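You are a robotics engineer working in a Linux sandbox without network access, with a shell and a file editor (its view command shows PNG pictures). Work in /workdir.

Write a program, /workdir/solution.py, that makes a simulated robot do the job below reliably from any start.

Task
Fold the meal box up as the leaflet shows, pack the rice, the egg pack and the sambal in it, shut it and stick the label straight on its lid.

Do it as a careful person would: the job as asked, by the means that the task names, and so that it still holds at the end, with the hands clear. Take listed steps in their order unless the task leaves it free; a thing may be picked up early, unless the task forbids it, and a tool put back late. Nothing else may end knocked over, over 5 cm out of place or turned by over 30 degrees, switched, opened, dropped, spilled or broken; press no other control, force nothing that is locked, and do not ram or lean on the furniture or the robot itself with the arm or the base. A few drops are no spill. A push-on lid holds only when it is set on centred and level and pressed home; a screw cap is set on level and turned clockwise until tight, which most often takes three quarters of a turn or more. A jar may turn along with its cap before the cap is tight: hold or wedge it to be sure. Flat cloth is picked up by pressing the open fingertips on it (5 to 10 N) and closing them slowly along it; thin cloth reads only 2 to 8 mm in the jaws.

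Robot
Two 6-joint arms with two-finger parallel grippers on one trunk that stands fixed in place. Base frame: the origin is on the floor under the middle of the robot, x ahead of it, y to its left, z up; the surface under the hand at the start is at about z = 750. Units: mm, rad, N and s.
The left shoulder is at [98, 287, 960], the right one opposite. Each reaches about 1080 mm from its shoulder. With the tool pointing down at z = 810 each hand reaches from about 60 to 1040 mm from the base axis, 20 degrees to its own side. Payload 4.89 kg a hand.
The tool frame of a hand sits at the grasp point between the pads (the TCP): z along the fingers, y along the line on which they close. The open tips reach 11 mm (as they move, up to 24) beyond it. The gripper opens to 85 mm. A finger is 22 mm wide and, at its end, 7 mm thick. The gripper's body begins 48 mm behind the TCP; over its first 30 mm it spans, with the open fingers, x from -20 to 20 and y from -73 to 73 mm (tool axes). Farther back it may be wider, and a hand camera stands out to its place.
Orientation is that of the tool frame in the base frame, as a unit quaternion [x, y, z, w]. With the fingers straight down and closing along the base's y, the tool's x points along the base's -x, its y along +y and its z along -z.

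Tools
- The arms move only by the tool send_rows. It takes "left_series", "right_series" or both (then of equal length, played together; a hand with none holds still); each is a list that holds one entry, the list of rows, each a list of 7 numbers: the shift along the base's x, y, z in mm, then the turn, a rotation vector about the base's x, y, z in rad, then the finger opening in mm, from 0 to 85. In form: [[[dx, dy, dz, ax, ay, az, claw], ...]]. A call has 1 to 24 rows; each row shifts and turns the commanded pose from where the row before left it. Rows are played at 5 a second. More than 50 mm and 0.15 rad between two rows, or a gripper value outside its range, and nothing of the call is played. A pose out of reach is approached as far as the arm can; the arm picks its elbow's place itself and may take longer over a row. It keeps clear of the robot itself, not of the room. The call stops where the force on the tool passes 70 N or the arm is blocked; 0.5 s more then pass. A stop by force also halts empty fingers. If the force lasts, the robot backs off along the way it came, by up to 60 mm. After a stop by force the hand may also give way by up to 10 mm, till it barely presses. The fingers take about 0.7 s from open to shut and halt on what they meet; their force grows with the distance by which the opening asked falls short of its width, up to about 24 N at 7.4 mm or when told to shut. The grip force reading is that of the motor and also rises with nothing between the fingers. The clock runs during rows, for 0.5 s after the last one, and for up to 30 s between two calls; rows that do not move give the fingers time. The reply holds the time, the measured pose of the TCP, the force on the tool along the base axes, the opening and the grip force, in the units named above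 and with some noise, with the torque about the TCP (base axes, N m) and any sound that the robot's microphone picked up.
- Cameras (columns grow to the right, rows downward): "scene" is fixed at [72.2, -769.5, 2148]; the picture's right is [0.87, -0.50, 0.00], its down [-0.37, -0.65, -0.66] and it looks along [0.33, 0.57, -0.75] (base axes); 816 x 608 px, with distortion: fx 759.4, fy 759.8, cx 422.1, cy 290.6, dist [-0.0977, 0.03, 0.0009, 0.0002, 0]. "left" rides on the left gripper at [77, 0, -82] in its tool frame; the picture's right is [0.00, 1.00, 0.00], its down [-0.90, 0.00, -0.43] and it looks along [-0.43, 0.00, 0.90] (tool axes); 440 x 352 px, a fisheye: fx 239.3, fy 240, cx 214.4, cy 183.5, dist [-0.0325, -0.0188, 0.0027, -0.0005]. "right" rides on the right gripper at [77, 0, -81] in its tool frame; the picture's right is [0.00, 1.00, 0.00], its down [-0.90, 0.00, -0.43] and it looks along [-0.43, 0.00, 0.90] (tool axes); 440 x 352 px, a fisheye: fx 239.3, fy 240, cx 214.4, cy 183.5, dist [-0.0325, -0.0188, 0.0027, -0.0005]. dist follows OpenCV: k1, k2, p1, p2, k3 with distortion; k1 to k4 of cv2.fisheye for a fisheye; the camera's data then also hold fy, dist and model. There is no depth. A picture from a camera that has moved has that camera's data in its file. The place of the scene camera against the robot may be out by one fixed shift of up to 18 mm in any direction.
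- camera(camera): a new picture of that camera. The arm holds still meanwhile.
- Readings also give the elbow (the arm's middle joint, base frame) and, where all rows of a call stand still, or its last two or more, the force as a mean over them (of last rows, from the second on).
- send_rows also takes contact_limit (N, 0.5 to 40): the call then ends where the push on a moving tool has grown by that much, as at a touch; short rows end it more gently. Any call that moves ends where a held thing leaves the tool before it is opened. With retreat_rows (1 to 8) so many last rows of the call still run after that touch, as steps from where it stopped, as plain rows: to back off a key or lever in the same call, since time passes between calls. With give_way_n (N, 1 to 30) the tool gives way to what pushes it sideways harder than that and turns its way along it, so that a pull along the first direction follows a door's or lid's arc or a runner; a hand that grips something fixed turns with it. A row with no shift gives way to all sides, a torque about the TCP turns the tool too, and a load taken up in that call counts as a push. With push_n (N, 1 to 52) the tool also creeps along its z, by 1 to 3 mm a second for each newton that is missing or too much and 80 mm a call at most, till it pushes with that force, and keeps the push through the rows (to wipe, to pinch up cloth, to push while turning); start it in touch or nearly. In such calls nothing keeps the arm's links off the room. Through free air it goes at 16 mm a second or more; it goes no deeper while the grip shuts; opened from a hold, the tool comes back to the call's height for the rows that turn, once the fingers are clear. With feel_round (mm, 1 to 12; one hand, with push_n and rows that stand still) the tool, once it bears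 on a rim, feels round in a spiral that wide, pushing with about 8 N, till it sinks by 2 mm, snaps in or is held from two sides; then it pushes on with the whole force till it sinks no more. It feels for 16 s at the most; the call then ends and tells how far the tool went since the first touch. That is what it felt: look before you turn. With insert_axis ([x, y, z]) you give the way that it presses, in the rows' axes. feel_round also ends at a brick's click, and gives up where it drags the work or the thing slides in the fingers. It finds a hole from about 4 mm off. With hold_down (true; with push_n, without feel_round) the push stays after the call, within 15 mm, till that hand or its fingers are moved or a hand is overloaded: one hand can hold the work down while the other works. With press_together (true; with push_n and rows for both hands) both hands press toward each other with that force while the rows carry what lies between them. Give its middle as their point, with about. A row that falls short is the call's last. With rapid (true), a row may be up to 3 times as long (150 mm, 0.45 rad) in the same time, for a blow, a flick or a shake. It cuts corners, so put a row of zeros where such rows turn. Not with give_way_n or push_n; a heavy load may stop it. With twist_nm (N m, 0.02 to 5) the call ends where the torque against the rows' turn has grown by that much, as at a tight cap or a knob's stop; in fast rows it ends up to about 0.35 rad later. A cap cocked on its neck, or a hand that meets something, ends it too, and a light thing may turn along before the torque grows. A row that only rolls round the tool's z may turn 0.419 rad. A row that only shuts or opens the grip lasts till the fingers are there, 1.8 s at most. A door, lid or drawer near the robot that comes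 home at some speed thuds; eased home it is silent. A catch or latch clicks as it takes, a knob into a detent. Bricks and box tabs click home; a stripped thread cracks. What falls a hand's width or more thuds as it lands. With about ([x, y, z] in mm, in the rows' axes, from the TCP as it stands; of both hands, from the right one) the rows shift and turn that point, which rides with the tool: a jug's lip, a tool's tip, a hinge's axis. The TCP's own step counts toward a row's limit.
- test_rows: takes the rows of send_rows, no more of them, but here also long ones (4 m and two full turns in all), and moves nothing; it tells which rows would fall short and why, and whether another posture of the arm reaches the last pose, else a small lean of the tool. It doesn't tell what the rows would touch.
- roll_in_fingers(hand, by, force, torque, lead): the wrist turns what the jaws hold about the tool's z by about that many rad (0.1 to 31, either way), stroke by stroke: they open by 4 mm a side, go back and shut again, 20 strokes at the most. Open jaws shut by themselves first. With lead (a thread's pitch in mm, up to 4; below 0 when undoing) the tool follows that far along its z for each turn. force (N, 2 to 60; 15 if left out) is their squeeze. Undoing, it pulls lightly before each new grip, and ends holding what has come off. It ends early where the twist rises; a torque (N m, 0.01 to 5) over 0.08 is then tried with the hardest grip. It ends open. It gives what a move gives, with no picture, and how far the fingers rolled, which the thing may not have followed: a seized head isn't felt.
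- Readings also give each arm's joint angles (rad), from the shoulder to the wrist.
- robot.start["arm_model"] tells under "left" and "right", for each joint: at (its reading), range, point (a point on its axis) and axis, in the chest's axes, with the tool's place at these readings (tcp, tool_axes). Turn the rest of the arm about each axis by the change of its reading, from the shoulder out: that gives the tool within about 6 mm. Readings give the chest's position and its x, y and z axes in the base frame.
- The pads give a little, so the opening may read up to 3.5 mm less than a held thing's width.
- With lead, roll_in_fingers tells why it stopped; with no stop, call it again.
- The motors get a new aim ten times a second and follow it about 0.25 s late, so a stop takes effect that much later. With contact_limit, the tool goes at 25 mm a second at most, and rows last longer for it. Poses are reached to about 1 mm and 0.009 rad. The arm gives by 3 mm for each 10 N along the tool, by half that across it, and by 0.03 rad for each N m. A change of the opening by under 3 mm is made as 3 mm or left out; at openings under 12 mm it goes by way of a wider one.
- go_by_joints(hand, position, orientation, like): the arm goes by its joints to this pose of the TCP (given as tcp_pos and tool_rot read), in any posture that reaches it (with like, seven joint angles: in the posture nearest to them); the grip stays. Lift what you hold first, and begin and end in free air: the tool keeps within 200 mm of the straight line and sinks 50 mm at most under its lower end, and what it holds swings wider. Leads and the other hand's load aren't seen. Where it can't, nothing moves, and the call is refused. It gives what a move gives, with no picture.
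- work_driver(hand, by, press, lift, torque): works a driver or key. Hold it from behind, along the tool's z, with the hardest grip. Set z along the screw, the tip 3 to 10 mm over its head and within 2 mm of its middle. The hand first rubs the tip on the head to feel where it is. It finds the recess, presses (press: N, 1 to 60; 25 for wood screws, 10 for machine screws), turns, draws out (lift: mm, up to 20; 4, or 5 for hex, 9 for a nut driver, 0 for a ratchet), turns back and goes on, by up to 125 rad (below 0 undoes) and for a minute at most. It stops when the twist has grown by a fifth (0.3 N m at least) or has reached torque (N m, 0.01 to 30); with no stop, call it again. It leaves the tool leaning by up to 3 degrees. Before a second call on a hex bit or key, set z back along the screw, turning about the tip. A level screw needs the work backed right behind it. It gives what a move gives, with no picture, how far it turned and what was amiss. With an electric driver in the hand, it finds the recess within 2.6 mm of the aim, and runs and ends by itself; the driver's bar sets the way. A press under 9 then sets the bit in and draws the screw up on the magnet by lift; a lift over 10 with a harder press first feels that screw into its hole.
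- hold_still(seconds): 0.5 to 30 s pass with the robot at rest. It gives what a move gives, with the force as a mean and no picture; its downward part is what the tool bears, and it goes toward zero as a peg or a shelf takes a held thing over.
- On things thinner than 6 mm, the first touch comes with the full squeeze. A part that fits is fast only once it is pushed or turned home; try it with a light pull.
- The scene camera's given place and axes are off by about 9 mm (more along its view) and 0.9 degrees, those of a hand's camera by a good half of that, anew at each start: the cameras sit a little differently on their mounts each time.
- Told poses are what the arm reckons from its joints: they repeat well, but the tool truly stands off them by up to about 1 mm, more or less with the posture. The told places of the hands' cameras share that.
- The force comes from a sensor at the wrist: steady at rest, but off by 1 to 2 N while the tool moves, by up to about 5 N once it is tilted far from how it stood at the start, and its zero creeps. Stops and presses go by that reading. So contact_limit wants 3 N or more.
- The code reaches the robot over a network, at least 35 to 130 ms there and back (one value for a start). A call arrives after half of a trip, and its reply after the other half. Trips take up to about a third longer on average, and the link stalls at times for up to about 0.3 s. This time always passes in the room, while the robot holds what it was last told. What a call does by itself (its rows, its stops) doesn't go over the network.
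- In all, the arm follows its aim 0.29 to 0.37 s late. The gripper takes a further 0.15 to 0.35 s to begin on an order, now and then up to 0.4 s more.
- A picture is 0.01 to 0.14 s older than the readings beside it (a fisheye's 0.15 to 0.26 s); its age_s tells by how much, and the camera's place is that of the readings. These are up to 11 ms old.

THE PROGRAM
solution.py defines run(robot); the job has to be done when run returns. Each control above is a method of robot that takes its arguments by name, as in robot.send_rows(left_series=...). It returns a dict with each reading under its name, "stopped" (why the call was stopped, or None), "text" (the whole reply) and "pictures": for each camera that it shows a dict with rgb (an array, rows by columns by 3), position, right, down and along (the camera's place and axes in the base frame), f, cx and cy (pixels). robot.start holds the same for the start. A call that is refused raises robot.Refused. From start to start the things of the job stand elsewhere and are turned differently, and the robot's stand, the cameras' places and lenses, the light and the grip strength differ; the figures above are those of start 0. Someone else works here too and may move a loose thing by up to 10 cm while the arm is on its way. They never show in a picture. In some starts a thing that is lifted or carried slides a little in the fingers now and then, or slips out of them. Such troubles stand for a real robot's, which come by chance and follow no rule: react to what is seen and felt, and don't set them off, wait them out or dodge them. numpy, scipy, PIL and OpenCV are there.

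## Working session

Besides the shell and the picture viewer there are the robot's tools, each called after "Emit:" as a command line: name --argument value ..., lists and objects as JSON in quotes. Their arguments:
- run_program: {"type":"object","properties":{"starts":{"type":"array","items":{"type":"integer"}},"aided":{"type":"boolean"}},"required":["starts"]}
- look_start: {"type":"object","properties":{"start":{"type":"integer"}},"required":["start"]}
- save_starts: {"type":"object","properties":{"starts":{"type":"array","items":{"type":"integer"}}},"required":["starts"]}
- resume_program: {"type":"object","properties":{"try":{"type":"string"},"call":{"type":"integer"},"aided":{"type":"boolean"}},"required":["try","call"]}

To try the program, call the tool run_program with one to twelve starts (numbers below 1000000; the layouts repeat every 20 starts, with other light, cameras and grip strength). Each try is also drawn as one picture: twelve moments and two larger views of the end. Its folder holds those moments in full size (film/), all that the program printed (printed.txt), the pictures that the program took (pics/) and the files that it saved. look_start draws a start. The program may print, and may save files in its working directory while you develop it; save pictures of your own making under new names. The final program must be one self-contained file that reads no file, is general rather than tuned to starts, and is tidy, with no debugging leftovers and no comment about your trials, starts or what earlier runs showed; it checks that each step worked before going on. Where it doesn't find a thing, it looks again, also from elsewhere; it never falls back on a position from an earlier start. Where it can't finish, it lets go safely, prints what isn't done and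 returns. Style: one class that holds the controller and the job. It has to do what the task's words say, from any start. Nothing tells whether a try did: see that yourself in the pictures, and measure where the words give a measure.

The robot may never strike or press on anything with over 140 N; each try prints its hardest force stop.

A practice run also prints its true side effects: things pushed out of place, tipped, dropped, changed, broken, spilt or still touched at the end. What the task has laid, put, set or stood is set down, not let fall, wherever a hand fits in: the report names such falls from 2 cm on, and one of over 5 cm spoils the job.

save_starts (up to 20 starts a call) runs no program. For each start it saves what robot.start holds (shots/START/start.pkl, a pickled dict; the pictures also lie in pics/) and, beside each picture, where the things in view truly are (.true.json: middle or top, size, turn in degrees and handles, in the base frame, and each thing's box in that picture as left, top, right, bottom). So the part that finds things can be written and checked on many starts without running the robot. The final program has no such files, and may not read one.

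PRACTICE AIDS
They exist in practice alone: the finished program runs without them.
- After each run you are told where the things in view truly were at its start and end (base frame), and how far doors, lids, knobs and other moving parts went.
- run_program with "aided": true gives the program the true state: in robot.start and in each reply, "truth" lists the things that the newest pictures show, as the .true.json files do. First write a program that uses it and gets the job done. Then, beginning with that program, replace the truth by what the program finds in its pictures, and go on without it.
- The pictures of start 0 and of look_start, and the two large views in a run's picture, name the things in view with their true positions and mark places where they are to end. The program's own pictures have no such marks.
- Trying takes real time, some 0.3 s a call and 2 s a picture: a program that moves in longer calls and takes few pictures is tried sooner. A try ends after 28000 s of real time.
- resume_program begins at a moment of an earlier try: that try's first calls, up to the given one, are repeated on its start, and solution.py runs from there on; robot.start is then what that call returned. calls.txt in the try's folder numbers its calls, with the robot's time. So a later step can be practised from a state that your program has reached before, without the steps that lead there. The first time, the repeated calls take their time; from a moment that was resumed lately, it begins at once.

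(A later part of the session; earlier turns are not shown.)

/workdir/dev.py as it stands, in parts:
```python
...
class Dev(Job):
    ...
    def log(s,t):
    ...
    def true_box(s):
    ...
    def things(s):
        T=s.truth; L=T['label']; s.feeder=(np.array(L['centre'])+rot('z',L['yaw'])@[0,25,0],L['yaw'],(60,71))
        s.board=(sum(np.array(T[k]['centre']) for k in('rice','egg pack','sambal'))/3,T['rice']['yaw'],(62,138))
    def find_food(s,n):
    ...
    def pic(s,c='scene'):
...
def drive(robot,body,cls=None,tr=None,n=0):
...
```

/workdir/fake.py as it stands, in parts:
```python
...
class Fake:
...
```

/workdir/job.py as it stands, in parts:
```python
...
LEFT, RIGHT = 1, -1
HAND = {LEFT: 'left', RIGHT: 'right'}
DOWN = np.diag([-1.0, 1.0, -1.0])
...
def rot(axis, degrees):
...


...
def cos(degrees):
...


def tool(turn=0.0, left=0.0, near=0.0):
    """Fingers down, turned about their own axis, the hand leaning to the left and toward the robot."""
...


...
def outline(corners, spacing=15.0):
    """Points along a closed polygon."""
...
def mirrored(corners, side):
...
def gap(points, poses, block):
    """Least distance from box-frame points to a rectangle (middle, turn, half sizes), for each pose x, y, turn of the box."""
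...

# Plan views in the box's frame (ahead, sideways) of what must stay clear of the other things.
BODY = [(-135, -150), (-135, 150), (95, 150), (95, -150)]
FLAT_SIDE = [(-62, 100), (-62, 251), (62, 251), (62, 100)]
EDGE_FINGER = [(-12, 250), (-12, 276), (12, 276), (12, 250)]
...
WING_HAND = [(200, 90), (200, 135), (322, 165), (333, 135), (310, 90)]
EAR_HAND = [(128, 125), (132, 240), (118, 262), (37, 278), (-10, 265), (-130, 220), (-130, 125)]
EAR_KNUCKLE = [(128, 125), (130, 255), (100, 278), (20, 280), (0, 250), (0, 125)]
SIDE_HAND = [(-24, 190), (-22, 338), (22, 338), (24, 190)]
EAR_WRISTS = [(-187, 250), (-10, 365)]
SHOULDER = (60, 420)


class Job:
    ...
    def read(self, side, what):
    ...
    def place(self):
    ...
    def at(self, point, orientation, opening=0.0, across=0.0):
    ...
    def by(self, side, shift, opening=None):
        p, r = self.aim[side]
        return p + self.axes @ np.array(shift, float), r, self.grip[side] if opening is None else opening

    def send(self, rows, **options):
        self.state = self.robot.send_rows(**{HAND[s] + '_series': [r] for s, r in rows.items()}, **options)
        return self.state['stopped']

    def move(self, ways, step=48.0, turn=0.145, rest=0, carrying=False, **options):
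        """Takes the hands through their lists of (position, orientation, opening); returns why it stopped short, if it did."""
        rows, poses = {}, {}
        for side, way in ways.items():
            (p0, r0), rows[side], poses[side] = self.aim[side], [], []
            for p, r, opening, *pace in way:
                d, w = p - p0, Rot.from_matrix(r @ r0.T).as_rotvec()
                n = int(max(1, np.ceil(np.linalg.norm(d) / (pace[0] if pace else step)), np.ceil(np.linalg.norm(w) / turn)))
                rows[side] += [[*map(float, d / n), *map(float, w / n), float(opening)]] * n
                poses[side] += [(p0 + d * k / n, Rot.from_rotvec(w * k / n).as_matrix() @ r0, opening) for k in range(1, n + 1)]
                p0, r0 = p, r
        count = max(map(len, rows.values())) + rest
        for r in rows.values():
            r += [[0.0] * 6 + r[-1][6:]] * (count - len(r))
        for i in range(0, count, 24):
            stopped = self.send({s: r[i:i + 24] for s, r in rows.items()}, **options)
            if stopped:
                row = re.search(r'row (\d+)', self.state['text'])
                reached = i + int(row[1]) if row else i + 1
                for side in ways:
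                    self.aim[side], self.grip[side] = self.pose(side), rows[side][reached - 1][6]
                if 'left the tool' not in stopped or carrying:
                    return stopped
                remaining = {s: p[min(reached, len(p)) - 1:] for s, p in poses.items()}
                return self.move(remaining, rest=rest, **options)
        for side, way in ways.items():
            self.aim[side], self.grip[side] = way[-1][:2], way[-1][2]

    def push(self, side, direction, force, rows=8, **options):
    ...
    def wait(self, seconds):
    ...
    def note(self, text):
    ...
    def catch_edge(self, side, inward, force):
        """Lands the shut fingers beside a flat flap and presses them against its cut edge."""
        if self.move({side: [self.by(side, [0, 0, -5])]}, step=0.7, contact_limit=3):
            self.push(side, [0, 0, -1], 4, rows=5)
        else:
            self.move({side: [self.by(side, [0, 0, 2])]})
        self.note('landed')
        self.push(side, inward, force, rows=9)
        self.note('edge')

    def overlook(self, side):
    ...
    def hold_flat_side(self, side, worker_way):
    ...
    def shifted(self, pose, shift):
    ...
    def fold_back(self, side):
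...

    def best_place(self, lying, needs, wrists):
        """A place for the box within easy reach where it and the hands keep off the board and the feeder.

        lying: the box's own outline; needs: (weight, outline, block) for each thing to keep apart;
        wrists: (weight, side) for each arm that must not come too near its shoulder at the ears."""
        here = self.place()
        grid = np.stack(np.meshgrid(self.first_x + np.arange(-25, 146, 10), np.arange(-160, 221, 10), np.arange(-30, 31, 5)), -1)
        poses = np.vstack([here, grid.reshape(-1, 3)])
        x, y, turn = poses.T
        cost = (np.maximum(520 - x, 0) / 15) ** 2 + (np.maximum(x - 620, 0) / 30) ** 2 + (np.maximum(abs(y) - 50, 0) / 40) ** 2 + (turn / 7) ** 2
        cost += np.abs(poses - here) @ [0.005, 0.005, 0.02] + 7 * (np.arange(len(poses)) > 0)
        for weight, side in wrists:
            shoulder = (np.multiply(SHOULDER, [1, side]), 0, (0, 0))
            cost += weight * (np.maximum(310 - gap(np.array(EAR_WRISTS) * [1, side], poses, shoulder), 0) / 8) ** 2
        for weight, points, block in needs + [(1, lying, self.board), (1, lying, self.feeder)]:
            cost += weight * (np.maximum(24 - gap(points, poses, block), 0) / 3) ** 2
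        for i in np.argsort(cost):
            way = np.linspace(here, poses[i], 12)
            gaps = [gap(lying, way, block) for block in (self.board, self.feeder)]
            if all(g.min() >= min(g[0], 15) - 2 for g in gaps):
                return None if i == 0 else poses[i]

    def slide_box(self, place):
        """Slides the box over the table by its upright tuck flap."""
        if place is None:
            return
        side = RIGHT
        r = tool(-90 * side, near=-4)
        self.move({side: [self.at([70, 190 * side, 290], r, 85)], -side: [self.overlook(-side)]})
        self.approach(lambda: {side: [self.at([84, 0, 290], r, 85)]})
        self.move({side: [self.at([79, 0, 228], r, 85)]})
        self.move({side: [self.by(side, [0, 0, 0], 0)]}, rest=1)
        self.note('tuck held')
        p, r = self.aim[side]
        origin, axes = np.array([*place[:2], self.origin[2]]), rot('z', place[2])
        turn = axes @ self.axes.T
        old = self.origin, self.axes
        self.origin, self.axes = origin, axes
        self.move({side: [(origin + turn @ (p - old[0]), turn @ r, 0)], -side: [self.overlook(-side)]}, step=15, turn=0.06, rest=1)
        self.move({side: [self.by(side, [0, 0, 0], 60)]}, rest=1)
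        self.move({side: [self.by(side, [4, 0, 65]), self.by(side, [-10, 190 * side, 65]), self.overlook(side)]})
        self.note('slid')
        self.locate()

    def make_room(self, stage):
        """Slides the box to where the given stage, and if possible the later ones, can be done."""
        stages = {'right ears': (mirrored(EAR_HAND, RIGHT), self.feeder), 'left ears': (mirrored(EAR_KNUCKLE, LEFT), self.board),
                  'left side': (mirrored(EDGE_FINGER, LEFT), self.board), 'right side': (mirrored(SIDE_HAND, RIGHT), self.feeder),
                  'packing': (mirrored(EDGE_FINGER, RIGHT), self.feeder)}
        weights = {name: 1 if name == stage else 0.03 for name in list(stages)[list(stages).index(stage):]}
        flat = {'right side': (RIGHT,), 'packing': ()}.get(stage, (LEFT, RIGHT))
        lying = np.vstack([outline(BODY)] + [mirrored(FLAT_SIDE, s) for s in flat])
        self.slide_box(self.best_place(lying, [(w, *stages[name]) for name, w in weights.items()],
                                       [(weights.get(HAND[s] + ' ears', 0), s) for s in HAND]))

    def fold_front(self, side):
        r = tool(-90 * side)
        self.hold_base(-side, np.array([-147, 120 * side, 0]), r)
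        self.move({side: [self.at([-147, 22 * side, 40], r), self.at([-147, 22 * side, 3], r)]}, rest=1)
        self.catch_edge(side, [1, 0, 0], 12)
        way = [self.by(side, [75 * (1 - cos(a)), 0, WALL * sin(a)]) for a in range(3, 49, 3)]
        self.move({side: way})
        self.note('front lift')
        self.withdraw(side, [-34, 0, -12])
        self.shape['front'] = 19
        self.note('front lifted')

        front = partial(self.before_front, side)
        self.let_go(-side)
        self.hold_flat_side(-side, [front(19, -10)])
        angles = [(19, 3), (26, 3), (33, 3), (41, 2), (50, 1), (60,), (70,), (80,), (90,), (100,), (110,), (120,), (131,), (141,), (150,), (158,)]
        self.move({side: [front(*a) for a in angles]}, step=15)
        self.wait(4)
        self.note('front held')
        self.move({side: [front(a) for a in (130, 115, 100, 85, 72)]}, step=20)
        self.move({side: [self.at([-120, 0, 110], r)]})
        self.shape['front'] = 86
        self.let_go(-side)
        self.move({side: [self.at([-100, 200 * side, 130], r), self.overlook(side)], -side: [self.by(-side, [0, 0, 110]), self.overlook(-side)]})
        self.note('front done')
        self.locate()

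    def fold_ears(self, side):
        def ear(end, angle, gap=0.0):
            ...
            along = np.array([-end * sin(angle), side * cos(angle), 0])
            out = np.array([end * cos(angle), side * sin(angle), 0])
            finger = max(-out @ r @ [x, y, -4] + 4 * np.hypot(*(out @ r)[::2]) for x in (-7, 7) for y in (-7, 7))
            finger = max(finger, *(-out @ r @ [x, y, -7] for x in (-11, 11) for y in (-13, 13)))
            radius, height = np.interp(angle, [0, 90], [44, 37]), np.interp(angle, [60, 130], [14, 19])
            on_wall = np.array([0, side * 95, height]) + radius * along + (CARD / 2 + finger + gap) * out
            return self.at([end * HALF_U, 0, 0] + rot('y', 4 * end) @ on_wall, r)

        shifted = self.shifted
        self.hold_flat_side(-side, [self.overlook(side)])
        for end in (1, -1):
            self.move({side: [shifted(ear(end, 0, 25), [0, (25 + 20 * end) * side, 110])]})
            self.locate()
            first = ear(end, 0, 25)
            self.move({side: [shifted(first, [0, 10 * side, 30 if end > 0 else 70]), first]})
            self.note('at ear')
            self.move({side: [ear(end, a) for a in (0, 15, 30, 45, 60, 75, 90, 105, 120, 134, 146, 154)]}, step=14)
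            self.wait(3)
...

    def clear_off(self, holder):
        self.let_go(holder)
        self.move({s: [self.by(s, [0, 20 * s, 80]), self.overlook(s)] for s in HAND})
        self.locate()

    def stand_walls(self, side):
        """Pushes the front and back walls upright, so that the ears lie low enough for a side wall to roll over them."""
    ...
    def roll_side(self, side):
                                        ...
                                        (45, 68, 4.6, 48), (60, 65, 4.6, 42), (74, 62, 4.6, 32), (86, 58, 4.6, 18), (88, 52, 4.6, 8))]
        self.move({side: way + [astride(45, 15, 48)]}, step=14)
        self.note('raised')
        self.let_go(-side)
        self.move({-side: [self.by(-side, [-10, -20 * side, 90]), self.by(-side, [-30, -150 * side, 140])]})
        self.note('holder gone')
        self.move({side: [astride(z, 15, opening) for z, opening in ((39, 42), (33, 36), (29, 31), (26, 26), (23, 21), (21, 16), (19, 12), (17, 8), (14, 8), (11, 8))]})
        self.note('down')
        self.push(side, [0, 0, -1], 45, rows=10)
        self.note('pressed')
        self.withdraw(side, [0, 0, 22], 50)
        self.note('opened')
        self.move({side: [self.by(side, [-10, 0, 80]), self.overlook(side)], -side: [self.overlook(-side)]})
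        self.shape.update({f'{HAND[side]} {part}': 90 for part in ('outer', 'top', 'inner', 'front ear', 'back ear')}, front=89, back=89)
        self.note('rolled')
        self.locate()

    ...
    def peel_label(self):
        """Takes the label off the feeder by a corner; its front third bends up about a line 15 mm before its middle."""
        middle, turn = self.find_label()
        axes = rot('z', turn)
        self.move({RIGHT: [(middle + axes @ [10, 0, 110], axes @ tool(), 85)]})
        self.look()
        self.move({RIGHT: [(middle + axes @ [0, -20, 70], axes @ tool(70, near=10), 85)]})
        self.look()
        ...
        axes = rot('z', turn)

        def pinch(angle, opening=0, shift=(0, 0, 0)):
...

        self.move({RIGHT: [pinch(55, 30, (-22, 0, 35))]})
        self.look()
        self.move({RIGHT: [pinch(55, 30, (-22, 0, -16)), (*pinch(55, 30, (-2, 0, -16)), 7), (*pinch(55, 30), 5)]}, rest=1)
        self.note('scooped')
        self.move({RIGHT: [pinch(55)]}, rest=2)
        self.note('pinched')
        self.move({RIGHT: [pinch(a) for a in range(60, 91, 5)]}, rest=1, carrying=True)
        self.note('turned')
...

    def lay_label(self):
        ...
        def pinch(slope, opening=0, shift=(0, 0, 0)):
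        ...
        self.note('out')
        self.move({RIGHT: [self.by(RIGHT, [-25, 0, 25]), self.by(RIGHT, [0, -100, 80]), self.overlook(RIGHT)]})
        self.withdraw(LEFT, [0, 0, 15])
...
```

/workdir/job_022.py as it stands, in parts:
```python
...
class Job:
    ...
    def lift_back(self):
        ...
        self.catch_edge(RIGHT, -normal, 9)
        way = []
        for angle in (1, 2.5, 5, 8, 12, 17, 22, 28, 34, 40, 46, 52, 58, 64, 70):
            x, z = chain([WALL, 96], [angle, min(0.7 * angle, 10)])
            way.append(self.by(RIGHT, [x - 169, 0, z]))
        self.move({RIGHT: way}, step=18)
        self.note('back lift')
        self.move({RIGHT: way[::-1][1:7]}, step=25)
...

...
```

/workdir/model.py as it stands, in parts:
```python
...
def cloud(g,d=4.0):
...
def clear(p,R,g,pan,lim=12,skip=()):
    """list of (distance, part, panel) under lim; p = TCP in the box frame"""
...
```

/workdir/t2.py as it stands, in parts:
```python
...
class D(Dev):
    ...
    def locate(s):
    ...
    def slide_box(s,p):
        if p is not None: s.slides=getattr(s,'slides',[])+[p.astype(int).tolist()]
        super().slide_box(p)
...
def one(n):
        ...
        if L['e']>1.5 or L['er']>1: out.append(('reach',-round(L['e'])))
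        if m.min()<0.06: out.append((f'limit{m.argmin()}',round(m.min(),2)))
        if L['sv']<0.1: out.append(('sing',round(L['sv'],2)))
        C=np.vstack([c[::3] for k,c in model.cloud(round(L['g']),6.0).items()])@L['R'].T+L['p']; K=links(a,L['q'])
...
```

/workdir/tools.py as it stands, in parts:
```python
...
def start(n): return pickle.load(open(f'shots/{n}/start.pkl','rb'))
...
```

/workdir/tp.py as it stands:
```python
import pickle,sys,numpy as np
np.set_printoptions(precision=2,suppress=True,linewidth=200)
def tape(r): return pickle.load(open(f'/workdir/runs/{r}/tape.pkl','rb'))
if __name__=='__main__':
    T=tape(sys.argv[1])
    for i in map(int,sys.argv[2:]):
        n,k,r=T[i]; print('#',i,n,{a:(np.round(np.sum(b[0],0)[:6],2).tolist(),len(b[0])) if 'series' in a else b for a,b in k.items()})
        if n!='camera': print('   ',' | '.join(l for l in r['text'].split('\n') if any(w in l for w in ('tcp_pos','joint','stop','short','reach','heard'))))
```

```bash
cd /workdir; cp job.py job_054.py; cat > solution.py <<'E'
import sys
sys.path.insert(0,'/workdir')
from dev import *
def body(d):
    side=LEFT; d.grip[side]=8; d.pic('left'); d.true_box(); d.note('begin')
    for f in (45,52):
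        d.push(side,[0,0,-1],f,rows=10); d.note(f'push {f}')
    for k in range(4):
        d.move({side:[d.by(side,[0,0,-1.5])]},rest=3); d.note('more')
    print(open('log.txt').read())
class D(Dev):
    def things(s): pass
def run(robot): drive(robot,body,D)
E
python - <<'E'
from tp import *
import re
T=tape('054_start7')
for i in range(255,268):
    n,k,r=T[i]; e=[t for t in r.get('truth',[]) if t['name']=='egg pack']
    print(i,n,r.get('clock'),r.get('left_tcp_pos'),e and (e[0]['centre'],e[0]['yaw']))
print([l for l in T[266][2]['text'].split('\n') if not l.startswith(('right','chest'))])
for n in (1,6,7,9,11,13,14,16):
    T=tape(f'054_start{n}'); tags=[(int(m[2]),m[1]) for l in open(f'runs/054_start{n}/log.txt') if (m:=re.match(r'(.*?) #(\d+) t=',l))]
    o=[]
    for i,t in tags:
        if t=='at ear':
            d={}
            for j in range(i-8,i):
                for x in T[j][2].get('truth',[]):
                    if 'now' in x and ('ear' in x['name'] or x['name'] in('meal box front wall','meal box back wall')): d[x['name'][9:]]=round(x['now'])
            k=['right back ear','right front ear','left back ear','left front ear'][len(o)]
            o.append((d.get(k),d.get('back wall' if 'back' in k else 'front wall')))
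    print(n,o)
E
```

```text
255 send_rows 401.6 [490.9, -46.1, 951.3] ([622.0, 255.0, 768.0], 163.0)
256 camera None None ([622.0, 255.0, 768.0], 163.0)
257 camera None None ([622.0, 255.0, 768.0], 163.0)
258 send_rows 403.8 [527.2, 192.0, 951.0] ([622.0, 255.0, 768.0], 163.0)
259 send_rows 405.1 [622.9, 256.1, 947.9] ([622.0, 255.0, 768.0], 163.0)
260 camera None None ([622.0, 255.0, 768.0], 163.0)
261 camera None None ([622.0, 255.0, 768.0], 163.0)
262 send_rows 406.7 [616.7, 257.5, 855.9] ([622.0, 255.0, 768.0], 163.0)
263 camera None None ([622.0, 255.0, 768.0], 163.0)
264 camera None None ([622.0, 255.0, 768.0], 163.0)
265 send_rows 409.3 [616.5, 258.0, 786.4] ([621.0, 273.0, 768.0], 152.0)
266 send_rows 415.3 [615.8, 257.8, 786.4] ([618.0, 275.0, 768.0], 166.0)
267 send_rows 417.3 [544.8, 188.8, 898.3] ([617.0, 275.0, 768.0], 166.0)
['clock: 415.3', 'left_tcp_pos: [615.8, 257.8, 786.4]', 'left_tool_rot: [0.148, 0.976, -0.023, 0.157]', 'left_force: [0.7, 0.5, 4.8]', 'left_mean force: [0.54, 0.54, 5.13]', 'left_wrist_torque: [-0.03, 0.19, 0.01]', 'left_gripper_width: 29.1', 'left_gripper_force: 11.7', 'left_joint angles: [0.012, 0.504, 0.0, 2.147, 2.958, 1.484, -0.274]', 'left_elbow: [264.9, 409.9, 1332.1]', "left joints allow a turn about the tool's z of: [2.793, -3.316]"]
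1 [(-21, 83), (-11, 85), (-21, 84), (-11, 76)]
6 [(-22, 82), (-11, None), (-22, 87), (-11, 77)]
7 [(-24, 83), (-11, 85), (-24, 87), (-11, 78)]
9 [(-19, 80), (-9, None), (-19, 76), (-9, 75)]
11 [(-20, 82), (-12, 85), (-20, 82), (-12, 77)]
13 [(-17, 83), (-10, None), (-17, 85), (-10, 77)]
14 [(-20, 83), (-11, 85), (-20, 85), (-11, 78)]
16 [(-18, 80), (0, None), (-18, 75), (1, None)]
```

Emit:
resume_program --try "054_start13" --call 194 --aided true

```text
start 13: the program ran to its end; ended at 309 s after 7 calls; force stops 0; side effects: meal left side is still touched; meal left roll is still touched; meal left inner is still touched; picture: runs/055_start13/film.png
truly, at the start (base frame, mm): meal box middle [404.0, 126.0, 751.0], turned -97.0 degrees; rice middle [576.0, 403.0, 768.0], turned -91.0 degrees; meal box inside top [408.0, 126.0, 753.0], turned -97.0 degrees; egg pack middle [661.0, 401.0, 768.0], turned -91.0 degrees; sambal middle [741.0, 399.0, 767.0], turned -91.0 degrees; label middle [600.0, -230.0, 825.0], turned -116.0 degrees; meal box right lid wing middle [582.0, -10.0, 751.0], turned to 0.0 degrees (shut 90.0, open 0.0); meal box right back ear middle [485.0, -6.0, 751.0], turned to 0.0 degrees (shut 90.0, open 0.0); meal box lid middle [595.0, 104.0, 751.0], turned to -0.0 degrees (shut 90.0, open 0.0); meal box back wall middle [500.0, 115.0, 751.0], turned to -0.0 degrees (shut 90.0, open 0.0); meal box tuck flap middle [686.0, 94.0, 751.0], turned to -0.0 degrees (shut 90.0, open 0.0); meal box left inner wall middle [428.0, 339.0, 751.0], turned to 0.0 degrees (shut 90.0, open 0.0); meal box right outer wall middle [388.0, -8.0, 751.0], turned to -0.0 degrees (shut 90.0, open 0.0); meal board middle [666.0, 401.0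, 765.0], turned -91.0 degrees; meal box right wall top middle [384.0, -48.0, 751.0], turned to 0.0 degrees (shut 90.0, open 0.0); meal box left wall top middle [424.0, 300.0, 751.0], turned to 0.0 degrees (shut 90.0, open 0.0)
truly, at the end (base frame, mm): meal box middle [502.0, 41.0, 753.0], turned -100.0 degrees; rice middle [576.0, 403.0, 768.0], turned -91.0 degrees; meal box inside top [506.0, 40.0, 754.0], turned -100.0 degrees; egg pack middle [661.0, 401.0, 768.0], turned -91.0 degrees; sambal middle [741.0, 399.0, 767.0], turned -91.0 degrees; label middle [600.0, -230.0, 825.0], turned -116.0 degrees; meal box left inner wall middle [519.0, 131.0, 788.0], turned to 86.6 degrees (shut 90.0, open 0.0); meal box left outer wall middle [520.0, 138.0, 788.0], turned to 90.3 degrees (shut 90.0, open 0.0); meal box left front ear middle [485.0, 141.0, 788.0], turned to 89.9 degrees (shut 90.0, open 0.0); meal box left back ear middle [554.0, 128.0, 788.0], turned to 89.9 degrees (shut 90.0, open 0.0); meal box left wall top middle [519.0, 135.0, 824.0], turned to 93.8 degrees (shut 90.0, open 0.0); meal box front wall middle [442.0, 52.0, 789.0], turned to 87.7 degrees (shut 90.0, open 0.0); meal box back wall middle [564.0, 30.0, 789.0], turned to 87.4 degrees (shut 90.0, open 0.0); meal box left lid wing middle [588.0, 143.0, 883.0], turned to 0.2 degrees (shut 90.0, open 0.0); meal box right lid wing middle [547.0, -82.0, 886.0], turned to 0.9 degrees (shut 90.0, open 0.0); meal box lid middle [568.0, 31.0, 885.0], turned to 0.2 degrees (shut 90.0, open 0.0)
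truly, parts that move: meal box right lid wing turns from 90 (shut) to 0 (open) degrees: 0 at the start, 0 to 11.5 on the way, 0.9 at the end; meal box right back ear turns from 90 (shut) to 0 (open) degrees: 0 at the start, -42.7 to 147.6 on the way, 83.8 at the end; meal box lid turns from 90 (shut) to 0 (open) degrees: -0 at the start, -1 to 14.5 on the way, 0.2 at the end; meal box back wall turns from 90 (shut) to 0 (open) degrees: -0 at the start, -0 to 152.5 on the way, 87.4 at the end; meal box tuck flap turns from 90 (shut) to 0 (open) degrees: -0 at the start, -6.9 to 2.6 on the way, 1.3 at the end; meal box left inner wall turns from 90 (shut) to 0 (open) degrees: 0 at the start, 0 to 138.1 on the way, 86.6 at the end; meal box right outer wall turns from 90 (shut) to 0 (open) degrees: -0 at the start, -0 to 0.2 on the way, 0 at the end; meal box right wall top turns from 90 (shut) to 0 (open) degrees: 0 at the start, -0.1 to 0.1 on the way, -0.1 at the end
begin #1 t=297.4 |l [0.3 95.7 15.5] F[-3.6 4. 11.2] w9 |r [-34.6 -179.1 154.5] F[-0.9 0.6 0.3] w0 | Lout=90 Lin=121 Lfe=90 Ltop=59 Lbe=90 F=85 B=82
push 45 #2 t=300.1 |l [1. 94.9 10. ] F[-7.3 1.8 44.9] w9 | Lin=109 Ltop=71
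     >> ['heard: click, click']
push 52 #3 t=302.8 |l [1.2 94.8 8.5] F[-8. 1.9 51.6] w10 | Lin=96 Ltop=85 F=88 B=84 box[0.2 -1. 1. ] yaw-0 tilt1
more #4 t=304.2 | Lin=93 Ltop=87 box[0.2 -1. 1. ] yaw-0 tilt1
more #5 t=305.7 |l [1.2 94.5 7.6] F[-5.4 1. 53.8] w10 | Lin=90 Ltop=91 B=87 box[0.2 -1. 2. ] yaw-0 tilt1
more #6 t=307.1 |l [1.2 94.5 7.4] F[-4.3 3.7 60.8] w10 | Lin=88 Ltop=92 box[0.2 -1. 1. ] yaw-0 tilt1
more #7 t=308.6 |l [1.3 94.5 7.3] F[-5.4 1.7 63.3] w10 | Lin=87 Ltop=94 box[0.2 -1. 2. ] yaw-0 tilt1

last: more real 21
```

```bash
cd /workdir; python - <<'E'
s=open('job.py').read()
def rep(a,b,n=1):
    global s
    assert s.count(a)==n,(a,s.count(a)); s=s.replace(a,b)
rep("""        if self.move({side: [self.by(side, [0, 0, -5])]}, step=0.7, contact_limit=3):
            self.push(side, [0, 0, -1], 4, rows=5)
        else:
            self.move({side: [self.by(side, [0, 0, 2])]})
""","""        if self.move({side: [self.by(side, [0, 0, -7.5])]}, step=0.7, contact_limit=3):
            self.push(side, [0, 0, -1], 4, rows=5)
        else:
            self.move({side: [self.by(side, [0, 0, 3])]})
""")
rep("""        self.push(side, [0, 0, -1], 45, rows=10)
""","""        self.push(side, [0, 0, -1], 52, rows=13)
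        if 'click' not in self.state['text']:
            self.move({side: [self.by(side, [0, 0, -3.5])]}, step=0.7, rest=6)
""")
# wrist roll through the middle
rep("""            for p, r, opening, *pace in way:
                d, w""","""            if Rot.from_matrix(way[0][1] @ r0.T).magnitude() > 2.3:
                way = [((p0 + way[0][0]) / 2, DOWN, way[0][2])] + way
            for p, r, opening, *pace in way:
                d, w""")
a=s.index("        shifted = self.shifted\n"); b=s.index("    def clear_off")
s=s[:a]+'''        def clear(point, left, near=0.0):
            return self.at(np.multiply(point, [1, side, 1]), tool(0, left=left * side, near=near))

        self.hold_flat_side(-side, [self.overlook(side)])
        for end, hover, low in ((1, ([108, 185, 110], 25), ([106, 172, 32], 36)), (-1, ([-112, 142, 90], 26, 16), ([-106, 140, 45], 28, 19))):
            self.move({side: [clear(*hover)]})
            self.locate()
            self.move({side: [clear(*low), ear(end, 0, 27 + 5 * end)]})
            self.note('at ear')
            self.move({side: [ear(end, a) for a in (0, 15, 30, 45, 60, 75, 90, 105, 120, 134, 146, 154)]}, step=14)
            self.wait(3)
            self.note('ear held')
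            last = ear(end, 70)
            self.move({side: [ear(end, a) for a in (130, 110, 90)] + [last, self.shifted(last, [-5 * end, 18 * side, 25]), clear([-25, 150, 100], 26, 5)]}, step=30)
            self.shape[HAND[side] + (' back ear' if end > 0 else ' front ear')] = 86
            self.note('ear done')
        self.clear_off(-side)

'''+s[b:]
rep("EAR_WRISTS = [(-187, 250), (-10, 365)]","EAR_POSES = [((105, 139, 14), 47, 0), ((25, 133, 40), 52, 0), ((-112, 142, 90), 26, 16), ((-106, 140, 45), 28, 19)]")
rep("""            shoulder = (np.multiply(SHOULDER, [1, side]), 0, (0, 0))
            cost += weight * (np.maximum(310 - gap(np.array(EAR_WRISTS) * [1, side], poses, shoulder), 0) / 8) ** 2
""","""            cost += weight * (np.maximum(235 - np.min([arm_span(side, *pose, poses) for pose in EAR_POSES], 0), 0) / 6) ** 2
""")
rep("""# Plan views""",'''def arm_span(side, tip, left, near, poses):
    """Distance from the shoulder to the wrist, with the fingertip at a point of the box, for each pose x, y, turn of the box."""
    fingers, turn = tool(0, left, near)[:, 2], np.exp(1j * np.radians(poses[:, 2] * side))
    wrist = np.array(tip) - 266 * fingers
    flat = poses[:, 0] + 1j * side * poses[:, 1] + turn * complex(*wrist[:2]) - complex(*SHOULDER)
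    ahead = np.sqrt(np.maximum(abs(flat) ** 2 - 134 ** 2, 1))
    lean = (turn * complex(*fingers[:2]) * (ahead - 134j) / flat).real
    return abs(ahead + 1j * (wrist[2] - 210) + 100 * (fingers[2] - 1j * lean) / np.hypot(lean, fingers[2]))


# Plan views''')
open('job.py','w').write(s)
t=open('t2.py').read()
t=t.replace("        if L['sv']<0.1","        if L['q'][2]>2.62: out.append(('elbow',-round(L['q'][2],2)))\n        if L['sv']<0.1").replace("m.min()<0.06","m.min()<0.15")
open('t2.py','w').write(t)
E
python - <<'E'
from job import *
import tools,model
for side in (1,-1):
  for pose in ([487,0,30],[420,40,-20],[520,20,0]):
    a=model.Arm(tools.start(0)['arm_model'][HAND[side]]); o=[]
    for tip,l,n in EAR_POSES:
        ax=rot('z',pose[2]); r=ax@tool(0,left=l*side,near=n); p=np.array([*pose[:2],750])+ax@np.multiply(tip,[1,side,1])-24*r[:,2]
        for k in range(4): q,e,er,sv=a.ik(p,r); a.q=q
        o.append((round(float(np.sqrt(425**2+392**2+2*425*392*np.cos(q[2])))),round(float(arm_span(side,tip,l,n,np.array([pose],float))[0]))))
    print(side,pose,o)
E
python t2.py; GEO=1 python t2.py 12 | cut -c1-400
```

```text
1 [487, 0, 30] [(246, 246), (187, 187), (212, 212), (199, 199)]
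1 [420, 40, -20] [(475, 475), (404, 404), (195, 195), (166, 166)]
1 [520, 20, 0] [(454, 454), (372, 372), (207, 206), (185, 185)]
-1 [487, 0, 30] [(606, 606), (538, 538), (316, 316), (298, 298)]
-1 [420, 40, -20] [(244, 244), (178, 178), (188, 188), (174, 174)]
-1 [520, 20, 0] [(459, 459), (377, 377), (227, 226), (208, 208)]
0 t=499 calls=233 back=(1, [0, 7], 0) [[510, 70, -10], [520, -50, -5]]
    out>r:elbow -2.64
1 t=503 calls=233 back=(-1, [0, 0], 0) [[560, -10, -30], [510, -40, -10]]
    side held>r:feeder 2
2 t=506 calls=233 back=(-1, [3, 0], 0) [[551, 10, -25], [511, -60, -5]]
    out>r:elbow -2.67
3 t=513 calls=238 back=(-1, [26, 14], 1) [[617, 80, -20], [617, 50, -5]]
    base held>r:feeder 8; landed>r:feeder 8; back lift>r:feeder 8; edge again>r:feeder 8
4 t=503 calls=233 back=(1, [0, 16], 0) [[544, 40, -5], [544, 0, -5]]
    side held>r:feeder 4
5 t=493 calls=226 back=(1, [1, 25], 0) [[570, 40, 0]]
    
6 t=517 calls=247 back=(-1, [0, 0], 0) [[507, 10, 25], [507, -10, 30], [517, 10, 25], [567, 30, 15]]
    ear done>r:feeder 4; ear held>l:elbow -2.65; side lifted>l:elbow -2.68; rolled over>l:elbow -2.64; lid shut>r:elbow -2.84; lid shut>r:limit2 0.03; scooped>r:limit2 0.1; scooped>r:elbow -2.76; pinched>r:elbow -2.7
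7 t=517 calls=247 back=(-1, [0, 0], 0) [[511, -70, 25], [501, -120, 30], [491, -60, 15], [521, -50, -10]]
    start>r:elbow -2.66; lid shut>r:elbow -2.69; scooped>r:elbow -2.63
8 t=504 calls=233 back=(1, [0, 6], 0) [[530, 40, -20], [530, 10, -10]]
    
9 t=500 calls=233 back=(1, [0, 17], 0) [[676, 0, 5], [626, 40, 0]]
    
10 t=490 calls=226 back=(-1, [3, 0], 0) [[513, 60, -15]]
    side lifted>l:board 8
11 t=532 calls=250 back=(-1, [9, 0], 2) [[490, -100, 20], [530, -110, -10], [500, -100, 0]]
    start>r:elbow -2.65; peeled>r:elbow -2.64; out>r:elbow -2.8; out>r:limit2 0.06
12 t=504 calls=233 back=(-1, [9, 0], 0) [[530, 60, -10], [530, -50, 0]]
    out>r:elbow -2.64
13 t=515 calls=240 back=(-1, [0, 0], 0) [[529, 120, 30], [379, 50, -25], [509, 40, -10]]
    start>l:elbow -2.65; slid>r:elbow -2.63; ear done>l:elbow -2.78; ear done>l:limit2 0.09; at ear>l:limit2 0.12; at ear>l:elbow -2.75; ear done>r:elbow -2.63; side held>l:elbow -2.68
14 t=499 calls=233 back=(1, [0, 20], 0) [[521, 0, 10], [521, -70, 0]]
    out>r:elbow -2.7
15 t=492 calls=226 back=(1, [0, 13], 0) [[551, 40, -5]]
    
16 t=500 calls=233 back=(-1, [38, 0], 0) [[627, -70, -15], [617, -20, 0]]
    side lifted>r:feeder 4
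17 t=499 calls=233 back=(-1, [0, 0], 0) [[544, 30, -25], [544, 10, -10]]
    
18 t=499 calls=233 back=(-1, [18, 14], 0) [[616, -50, -10], [616, 20, 0]]
    side held>r:feeder -2
19 t=516 calls=240 back=(1, [0, 8], 0) [[609, -70, 10], [519, -70, -10], [519, -10, 0]]
    side lifted>l:board 8; side lifted>r:feeder 7; lid shut>r:elbow -2.71; scooped>r:elbow -2.64
12 t=504 calls=233 back=(-1, [9, 0], 0) [[530, 60, -10], [530, -50, 0]]
    back done>r:foll+/tuck 1; tuck held>r:foll+/tuck 0.2; at ear>r:foll+/Rfe -0.9; at ear>r:link+/Rfe -0.3; at ear>r:coup+/Rfe -0.4; at ear>r:link-/Rfe 2.9; ear done>r:foll+/tuck 1; at ear>l:foll-/Lfe -0.9; at ear>l:link-/Lfe -0.3; at ear>l:coup-/Lfe -0.4; at ear>l:link+/Lfe 2.9; side lifted>l:coup+/Lin -0.8; side lifted>l:foll+/Lin -0.9; holder gone>l:link+/Lfe 0.9; holder gone>l:link+/Lbe 2.8; d
```

```bash
cd /workdir; python - <<'E'
s=open('job.py').read()
def rep(a,b,n=1):
    global s
    assert s.count(a)==n,(a,s.count(a)); s=s.replace(a,b)
a=s.index("    def best_place"); b=s.index("    def slide_box")
s=s[:a]+'''    def best_place(self, stage):
        """A place for the box where the given stage, and if possible the later ones, can be done; None if it lies well."""
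        here = self.place()
        grid = np.stack(np.meshgrid(self.first_x + np.arange(-25, 146, 10), np.arange(-160, 221, 10), np.arange(-30, 31, 5)), -1)
        poses = np.vstack([here, grid.reshape(-1, 3)])
        x, y, turn = poses.T
        cost = (np.maximum(520 - x, 0) / 15) ** 2 + (np.maximum(x - 620, 0) / 30) ** 2 + (np.maximum(abs(y) - 50, 0) / 40) ** 2 + (turn / 7) ** 2
        cost += np.abs(poses - here) @ [0.005, 0.005, 0.02] + 7 * (np.arange(len(poses)) > 0)
        blocks = {LEFT: self.board, RIGHT: self.feeder}

        def crowding(points, block):
            return (np.maximum(24 - gap(points, poses, block), 0) / 3) ** 2

        for name in list(STAGES)[list(STAGES).index(stage):]:
            side, hand, holder, tight = STAGES[name]
            cramp = (np.maximum(195 - np.min([arm_span(side, *pose, poses) for pose in tight], 0), 0) / 5) ** 2
            cost += (1 if name == stage else 0.03) * (cramp + crowding(mirrored(hand, side), blocks[side]) + crowding(mirrored(holder, -side), blocks[-side]))
        flat = {'right side': (RIGHT,), 'packing': ()}.get(stage, (LEFT, RIGHT))
        lying = np.vstack([outline(BODY)] + [mirrored(FLAT_SIDE, s) for s in flat])
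        cost += crowding(lying, self.board) + crowding(lying, self.feeder)
        for i in np.argsort(cost):
            way = np.linspace(here, poses[i], 12)
            gaps = [gap(lying, way, block) for block in blocks.values()]
            if all(g.min() >= min(g[0], 15) - 2 for g in gaps):
                return None if i == 0 else poses[i]

'''+s[b:]
a=s.index("    def make_room"); b=s.index("    def fold_front")
s=s[:a]+'''    def make_room(self, stage):
        self.slide_box(self.best_place(stage))

'''+s[b:]
rep("SHOULDER = (60, 420)\n","""HOLDER = [(-66, 205), (-66, 256), (66, 256), (66, 205)]
SHOULDER = (60, 420)
# working hand, its outline, the other hand's outline, and its poses (fingertip, lean sideways, lean toward the robot) nearest to the shoulder
STAGES = {'right ears': (RIGHT, EAR_HAND, FLAT_SIDE, EAR_POSES), 'left ears': (LEFT, EAR_KNUCKLE, HOLDER, EAR_POSES),
          'left side': (LEFT, EDGE_FINGER, BODY, [((0, 255, 8), 22, 0)]), 'right side': (RIGHT, SIDE_HAND, BODY, [((0, 255, 8), 22, 0)]),
          'packing': (RIGHT, EDGE_FINGER, BODY, [((-80, 56, 110), 0, 54)])}
""")
rep("pinch(55, 30, (-22, 0, 35))","pinch(62, 36, (-20, 0, 35))")
rep("[pinch(55, 30, (-22, 0, -16)), (*pinch(55, 30, (-2, 0, -16)), 7), (*pinch(55, 30), 5)]","[pinch(62, 36, (-20, 0, -16)), (*pinch(62, 36, (-2.5, 0, -16)), 7), (*pinch(62, 36), 5)]")
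rep("[pinch(55)]","[pinch(62)]")
rep("range(60, 91, 5)]}, rest=1, carrying","range(66, 91, 6)]}, rest=1, carrying")
open('job.py','w').write(s)
E
sed -i 's/>2.62/>2.67/' t2.py; python t2.py
```

```text
0 t=499 calls=233 back=(1, [0, 7], 0) [[510, 30, -10], [510, -20, 0]]
    
1 t=502 calls=233 back=(-1, [0, 0], 0) [[530, -20, -25], [500, -40, -10]]
    side held>r:feeder -2; at ear>r:feeder 6; ear done>r:elbow -2.68
2 t=503 calls=233 back=(-1, [3, 0], 0) [[511, 20, -15], [521, -10, -5]]
    
3 t=513 calls=238 back=(-1, [26, 14], 1) [[617, 80, -20], [617, 50, -10]]
    base held>r:feeder 8; landed>r:feeder 8; back lift>r:feeder 8; edge again>r:feeder 8
4 t=503 calls=233 back=(1, [0, 16], 0) [[524, 40, 0], [514, -10, 0]]
    
5 t=492 calls=226 back=(1, [1, 25], 0) [[570, 40, 0]]
    
6 t=517 calls=247 back=(-1, [0, 0], 0) [[507, 10, 25], [487, 0, 30], [517, 10, 25], [567, 30, 15]]
    ear done>r:feeder 4; ear held>l:elbow -2.71; side lifted>l:elbow -2.68; lid shut>r:elbow -2.74; lid shut>r:limit2 0.12; scooped>r:elbow -2.68
7 t=516 calls=247 back=(-1, [0, 0], 0) [[501, -60, 20], [491, -100, 30], [491, -60, 15], [521, -50, -10]]
    
8 t=502 calls=233 back=(1, [0, 6], 0) [[500, 40, -10], [510, 10, -10]]
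    side held>r:feeder 3
9 t=500 calls=233 back=(1, [0, 17], 0) [[676, 0, 5], [626, 40, 0]]
    
10 t=501 calls=233 back=(-1, [3, 0], 0) [[513, 70, -5], [523, 40, -5]]
    
11 t=531 calls=250 back=(-1, [9, 0], 2) [[480, -100, 15], [520, -110, -10], [500, -100, 0]]
    out>r:elbow -2.8; out>r:limit2 0.06
12 t=484 calls=219 back=(-1, [9, 0], 0) None
    
13 t=525 calls=247 back=(-1, [0, 0], 0) [[549, 120, 30], [389, 200, 10], [479, 30, -5], [519, 30, -5]]
    at ear>l:elbow -2.86; ear held>l:elbow -2.86; ear held>l:limit2 0; ear done>l:limit2 0.06; ear done>l:elbow -2.83; ear done>l:reach -52; ear done>l:limit1 0; ear done>l:sing 0.03; at ear>l:reach -92; at ear>l:limit1 0; at ear>l:sing 0.02; at ear>l:limit2 0; ear held>l:reach -47; side held>l:limit2 0.05; side held>l:elbow -2.81; front stood>l:elbow -2.77; front stood>l:limit2 0.09; front stood>l:limit1 0.12; front stood>l:sing 0.06; slid>l:board -14
14 t=498 calls=233 back=(1, [0, 20], 0) [[521, -10, 10], [521, -70, 0]]
    side held>r:feeder 3; out>r:elbow -2.7
15 t=493 calls=226 back=(1, [0, 13], 0) [[531, 30, 0]]
    side held>r:feeder 7; ear done>l:elbow -2.68
16 t=500 calls=233 back=(-1, [38, 0], 0) [[597, -80, -10], [597, -20, 0]]
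    side held>r:feeder 4; side lifted>l:board 8; side lifted>r:feeder 4
17 t=498 calls=233 back=(-1, [0, 0], 0) [[504, 30, -15], [514, 0, -5]]
    
18 t=499 calls=233 back=(-1, [18, 14], 0) [[616, -50, -10], [616, 20, 0]]
    side held>r:feeder -2
19 t=515 calls=240 back=(1, [0, 8], 0) [[609, -70, 10], [519, -70, -10], [519, -10, 0]]
    side lifted>l:board 8; side lifted>r:feeder 7
```

```bash
cd /workdir; cat > t9.py <<'E'
from fake import *
from dev import *
import cv2
class D(Dev):
    def note(s,t): s.tag=t
    def look(s): pass
    def locate(s): return 0
for name,fn in (('ears',lambda d:d.fold_ears(LEFT)),('side',lambda d:d.roll_side(LEFT)),('stand',lambda d:d.stand_walls(LEFT)),('holder',lambda d:d.fold_ears(RIGHT)),('back',lambda d:d.fold_back(LEFT))):
    f=Fake(12); d=D(f); f.job=d; d.move({s:[d.overlook(s)] for s in HAND}); f.log=[]; fn(d)
    P=np.vstack([(np.vstack([c[::2] for c in model.cloud(round(L['g']),6.0).values()])@L['R'].T+L['p']-L['o'])@L['B'] for L in f.log if L['h']=='left'])
    for z in (80,34):
        Q=P[(P[:,2]<z)&(P[:,1]>100)][:,:2].astype(np.float32)
        print(name,z,cv2.approxPolyDP(cv2.convexHull(Q),4,True)[:,0].round().astype(int).tolist())
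E
python t9.py
```

```text
ears 80 [[159, 244], [120, 284], [92, 284], [-126, 244], [-217, 215], [-209, 169], [-131, 133], [-45, 100], [47, 100], [118, 135], [160, 232]]
ears 34 [[112, 257], [29, 254], [-118, 188], [-114, 138], [-109, 131], [-36, 100], [44, 100], [118, 135], [123, 183]]
side 80 [[14, 358], [-14, 358], [-40, 109], [-37, 101], [11, 101], [20, 157], [20, 305]]
side 34 [[11, 285], [-11, 285], [-20, 222], [-19, 100], [9, 100], [20, 207]]Traceback (most recent call last):
  File "/workdir/t9.py", line 13, in <module>
    print(name,z,cv2.approxPolyDP(cv2.convexHull(Q),4,True)[:,0].round().astype(int).tolist())
                 ~~~~~~~~~~~~~~~~^^^^^^^^^^^^^^^^^^^^^^^^^^
cv2.error: OpenCV(4.12.0) /io/opencv/modules/imgproc/src/approx.cpp:690: error: (-215:Assertion failed) npoints >= 0 && (depth == CV_32S || depth == CV_32F) in function 'approxPolyDP'
```

```bash
cd /workdir; python - <<'E'
s=open('job.py').read()
def rep(a,b,n=1):
    global s
    assert s.count(a)==n,(a,s.count(a)); s=s.replace(a,b)
rep("[(128, 125), (132, 240), (118, 262), (37, 278), (-10, 265), (-130, 220), (-130, 125)]","[(118, 135), (150, 238), (116, 275), (60, 275), (-205, 208), (-130, 125)]")
rep("[(128, 125), (130, 255), (100, 278), (20, 280), (0, 250), (0, 125)]","[(122, 135), (114, 258), (25, 256), (-118, 190), (-114, 135)]")
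rep("""        cost += crowding(lying, self.board) + crowding(lying, self.feeder)
        for i in np.argsort(cost):
            way = np.linspace(here, poses[i], 12)
            gaps = [gap(lying, way, block) for block in blocks.values()]
            if all(g.min() >= min(g[0], 15) - 2 for g in gaps):
                return None if i == 0 else poses[i]
""","""        cost += crowding(lying, self.board) + crowding(lying, self.feeder_foot)
        for i in np.argsort(cost):
            if i == 0:
                return []
            for detour in (0, 30, 60, 90):
                half = (here + poses[i]) / 2
                half[0] = max(half[0] - detour, self.first_x - 25)
                way = np.vstack([np.linspace(here, half, 7), np.linspace(half, poses[i], 7)])
                gaps = [gap(lying, way, block) for block in (self.board, self.feeder_foot)]
                if all(g.min() >= min(g[0], 15) - 2 for g in gaps):
                    return [half, poses[i]]
""")
rep('''"""A place for the box where the given stage, and if possible the later ones, can be done; None if it lies well."""''','''"""The way to a place for the box where the given stage, and if possible the later ones, can be done."""''')
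rep("""    def slide_box(self, place):""","    def slide_box(self, places):")
rep("        if place is None:\n            return\n","        if not places:\n            return\n")
rep("""        p, r = self.aim[side]
        origin, axes = np.array([*place[:2], self.origin[2]]), rot('z', place[2])
        turn = axes @ self.axes.T
        old = self.origin, self.axes
        self.origin, self.axes = origin, axes
        self.move({side: [(origin + turn @ (p - old[0]), turn @ r, 0)], -side: [self.overlook(-side)]}, step=15, turn=0.06, rest=1)
""","""        way = []
        for x, y, turn in places:
            self.origin, self.axes = np.array([x, y, self.origin[2]]), rot('z', turn)
            way.append(self.at([79, 0, 228], r, 85)[:2] + (0,))
        self.move({side: way, -side: [self.overlook(-side)]}, step=15, turn=0.06, rest=1)
""")
rep("[self.by(RIGHT, [-25, 0, 25]), self.by(RIGHT, [0, -100, 80]), self.overlook(RIGHT)]","[self.by(RIGHT, [-12, 0, 25]), self.overlook(RIGHT)]")
open('job.py','w').write(s)
s=open('dev.py').read()
s=s.replace("L['yaw'],(60,71))\n","L['yaw'],(60,71)); s.feeder_foot=(np.array(L['centre'])+rot('z',L['yaw'])@[0,41,0],L['yaw'],(60,55))\n")
open('dev.py','w').write(s)
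t=open('t2.py').read()
t=t.replace("if p is not None: s.slides=getattr(s,'slides',[])+[p.astype(int).tolist()]","if p: s.slides=getattr(s,'slides',[])+[p[1].astype(int).tolist()]")
open('t2.py','w').write(t)
E
python t2.py
```

```text
0 t=487 calls=226 back=(1, [0, 7], 0) [[510, 20, -15]]
    
1 t=511 calls=240 back=(-1, [0, 0], 0) [[520, -20, -30], [510, -20, -5], [520, -40, -10]]
    
2 t=503 calls=233 back=(-1, [3, 0], 0) [[511, 10, -20], [521, 10, -5]]
    ear done>r:elbow -2.67
3 t=513 calls=238 back=(-1, [26, 14], 1) [[617, 60, -25], [617, 50, -10]]
    base held>r:feeder 8; landed>r:feeder 8; back lift>r:feeder 8; edge again>r:feeder 8
4 t=492 calls=226 back=(1, [0, 16], 0) [[544, 60, 0]]
    ear done>l:elbow -2.67; side lifted>l:board 8
5 t=492 calls=226 back=(1, [1, 25], 0) [[580, 50, 0]]
    
6 t=521 calls=247 back=(-1, [0, 0], 0) [[507, 20, 25], [497, -30, -30], [517, 20, 25], [567, 30, 15]]
    side lifted>l:elbow -2.69; lid shut>r:elbow -2.74; lid shut>r:limit2 0.12; scooped>r:elbow -2.68
7 t=519 calls=247 back=(-1, [0, 0], 0) [[491, -60, 20], [481, -140, -20], [491, -60, 15], [521, -50, -10]]
    
8 t=511 calls=240 back=(1, [0, 6], 0) [[500, 50, -10], [520, 20, -5], [510, 20, -5]]
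    
9 t=499 calls=233 back=(1, [0, 17], 0) [[676, 0, 5], [626, 40, 0]]
    
10 t=500 calls=233 back=(-1, [3, 0], 0) [[543, 70, 0], [523, 40, -5]]
    
11 t=520 calls=243 back=(-1, [9, 0], 2) [[480, -100, 15], [500, -110, -5]]
    side lifted>l:board 8
12 t=502 calls=233 back=(-1, [9, 0], 0) [[510, 70, -5], [540, 40, 0]]
    
13 t=511 calls=240 back=(-1, [0, 0], 0) [[489, 60, -25], [509, 50, -10], [519, 40, -5]]
    side lifted>l:board 8
14 t=498 calls=233 back=(1, [0, 20], 0) [[521, 10, 10], [521, -50, 0]]
    
15 t=492 calls=226 back=(1, [0, 13], 0) [[531, 40, 0]]
    ear done>l:elbow -2.69
16 t=499 calls=233 back=(-1, [38, 0], 0) [[627, -60, -20], [617, -20, 0]]
    side lifted>r:feeder 4
17 t=496 calls=233 back=(-1, [0, 0], 0) [[514, 30, 5], [514, 20, -5]]
    
18 t=508 calls=240 back=(-1, [18, 14], 0) [[676, -50, 15], [576, -60, -5], [596, -60, -10]]
    
19 t=515 calls=240 back=(1, [0, 8], 0) [[609, -60, 10], [519, -70, -10], [519, -10, 0]]
    side lifted>l:board 8; side lifted>r:feeder 7
```

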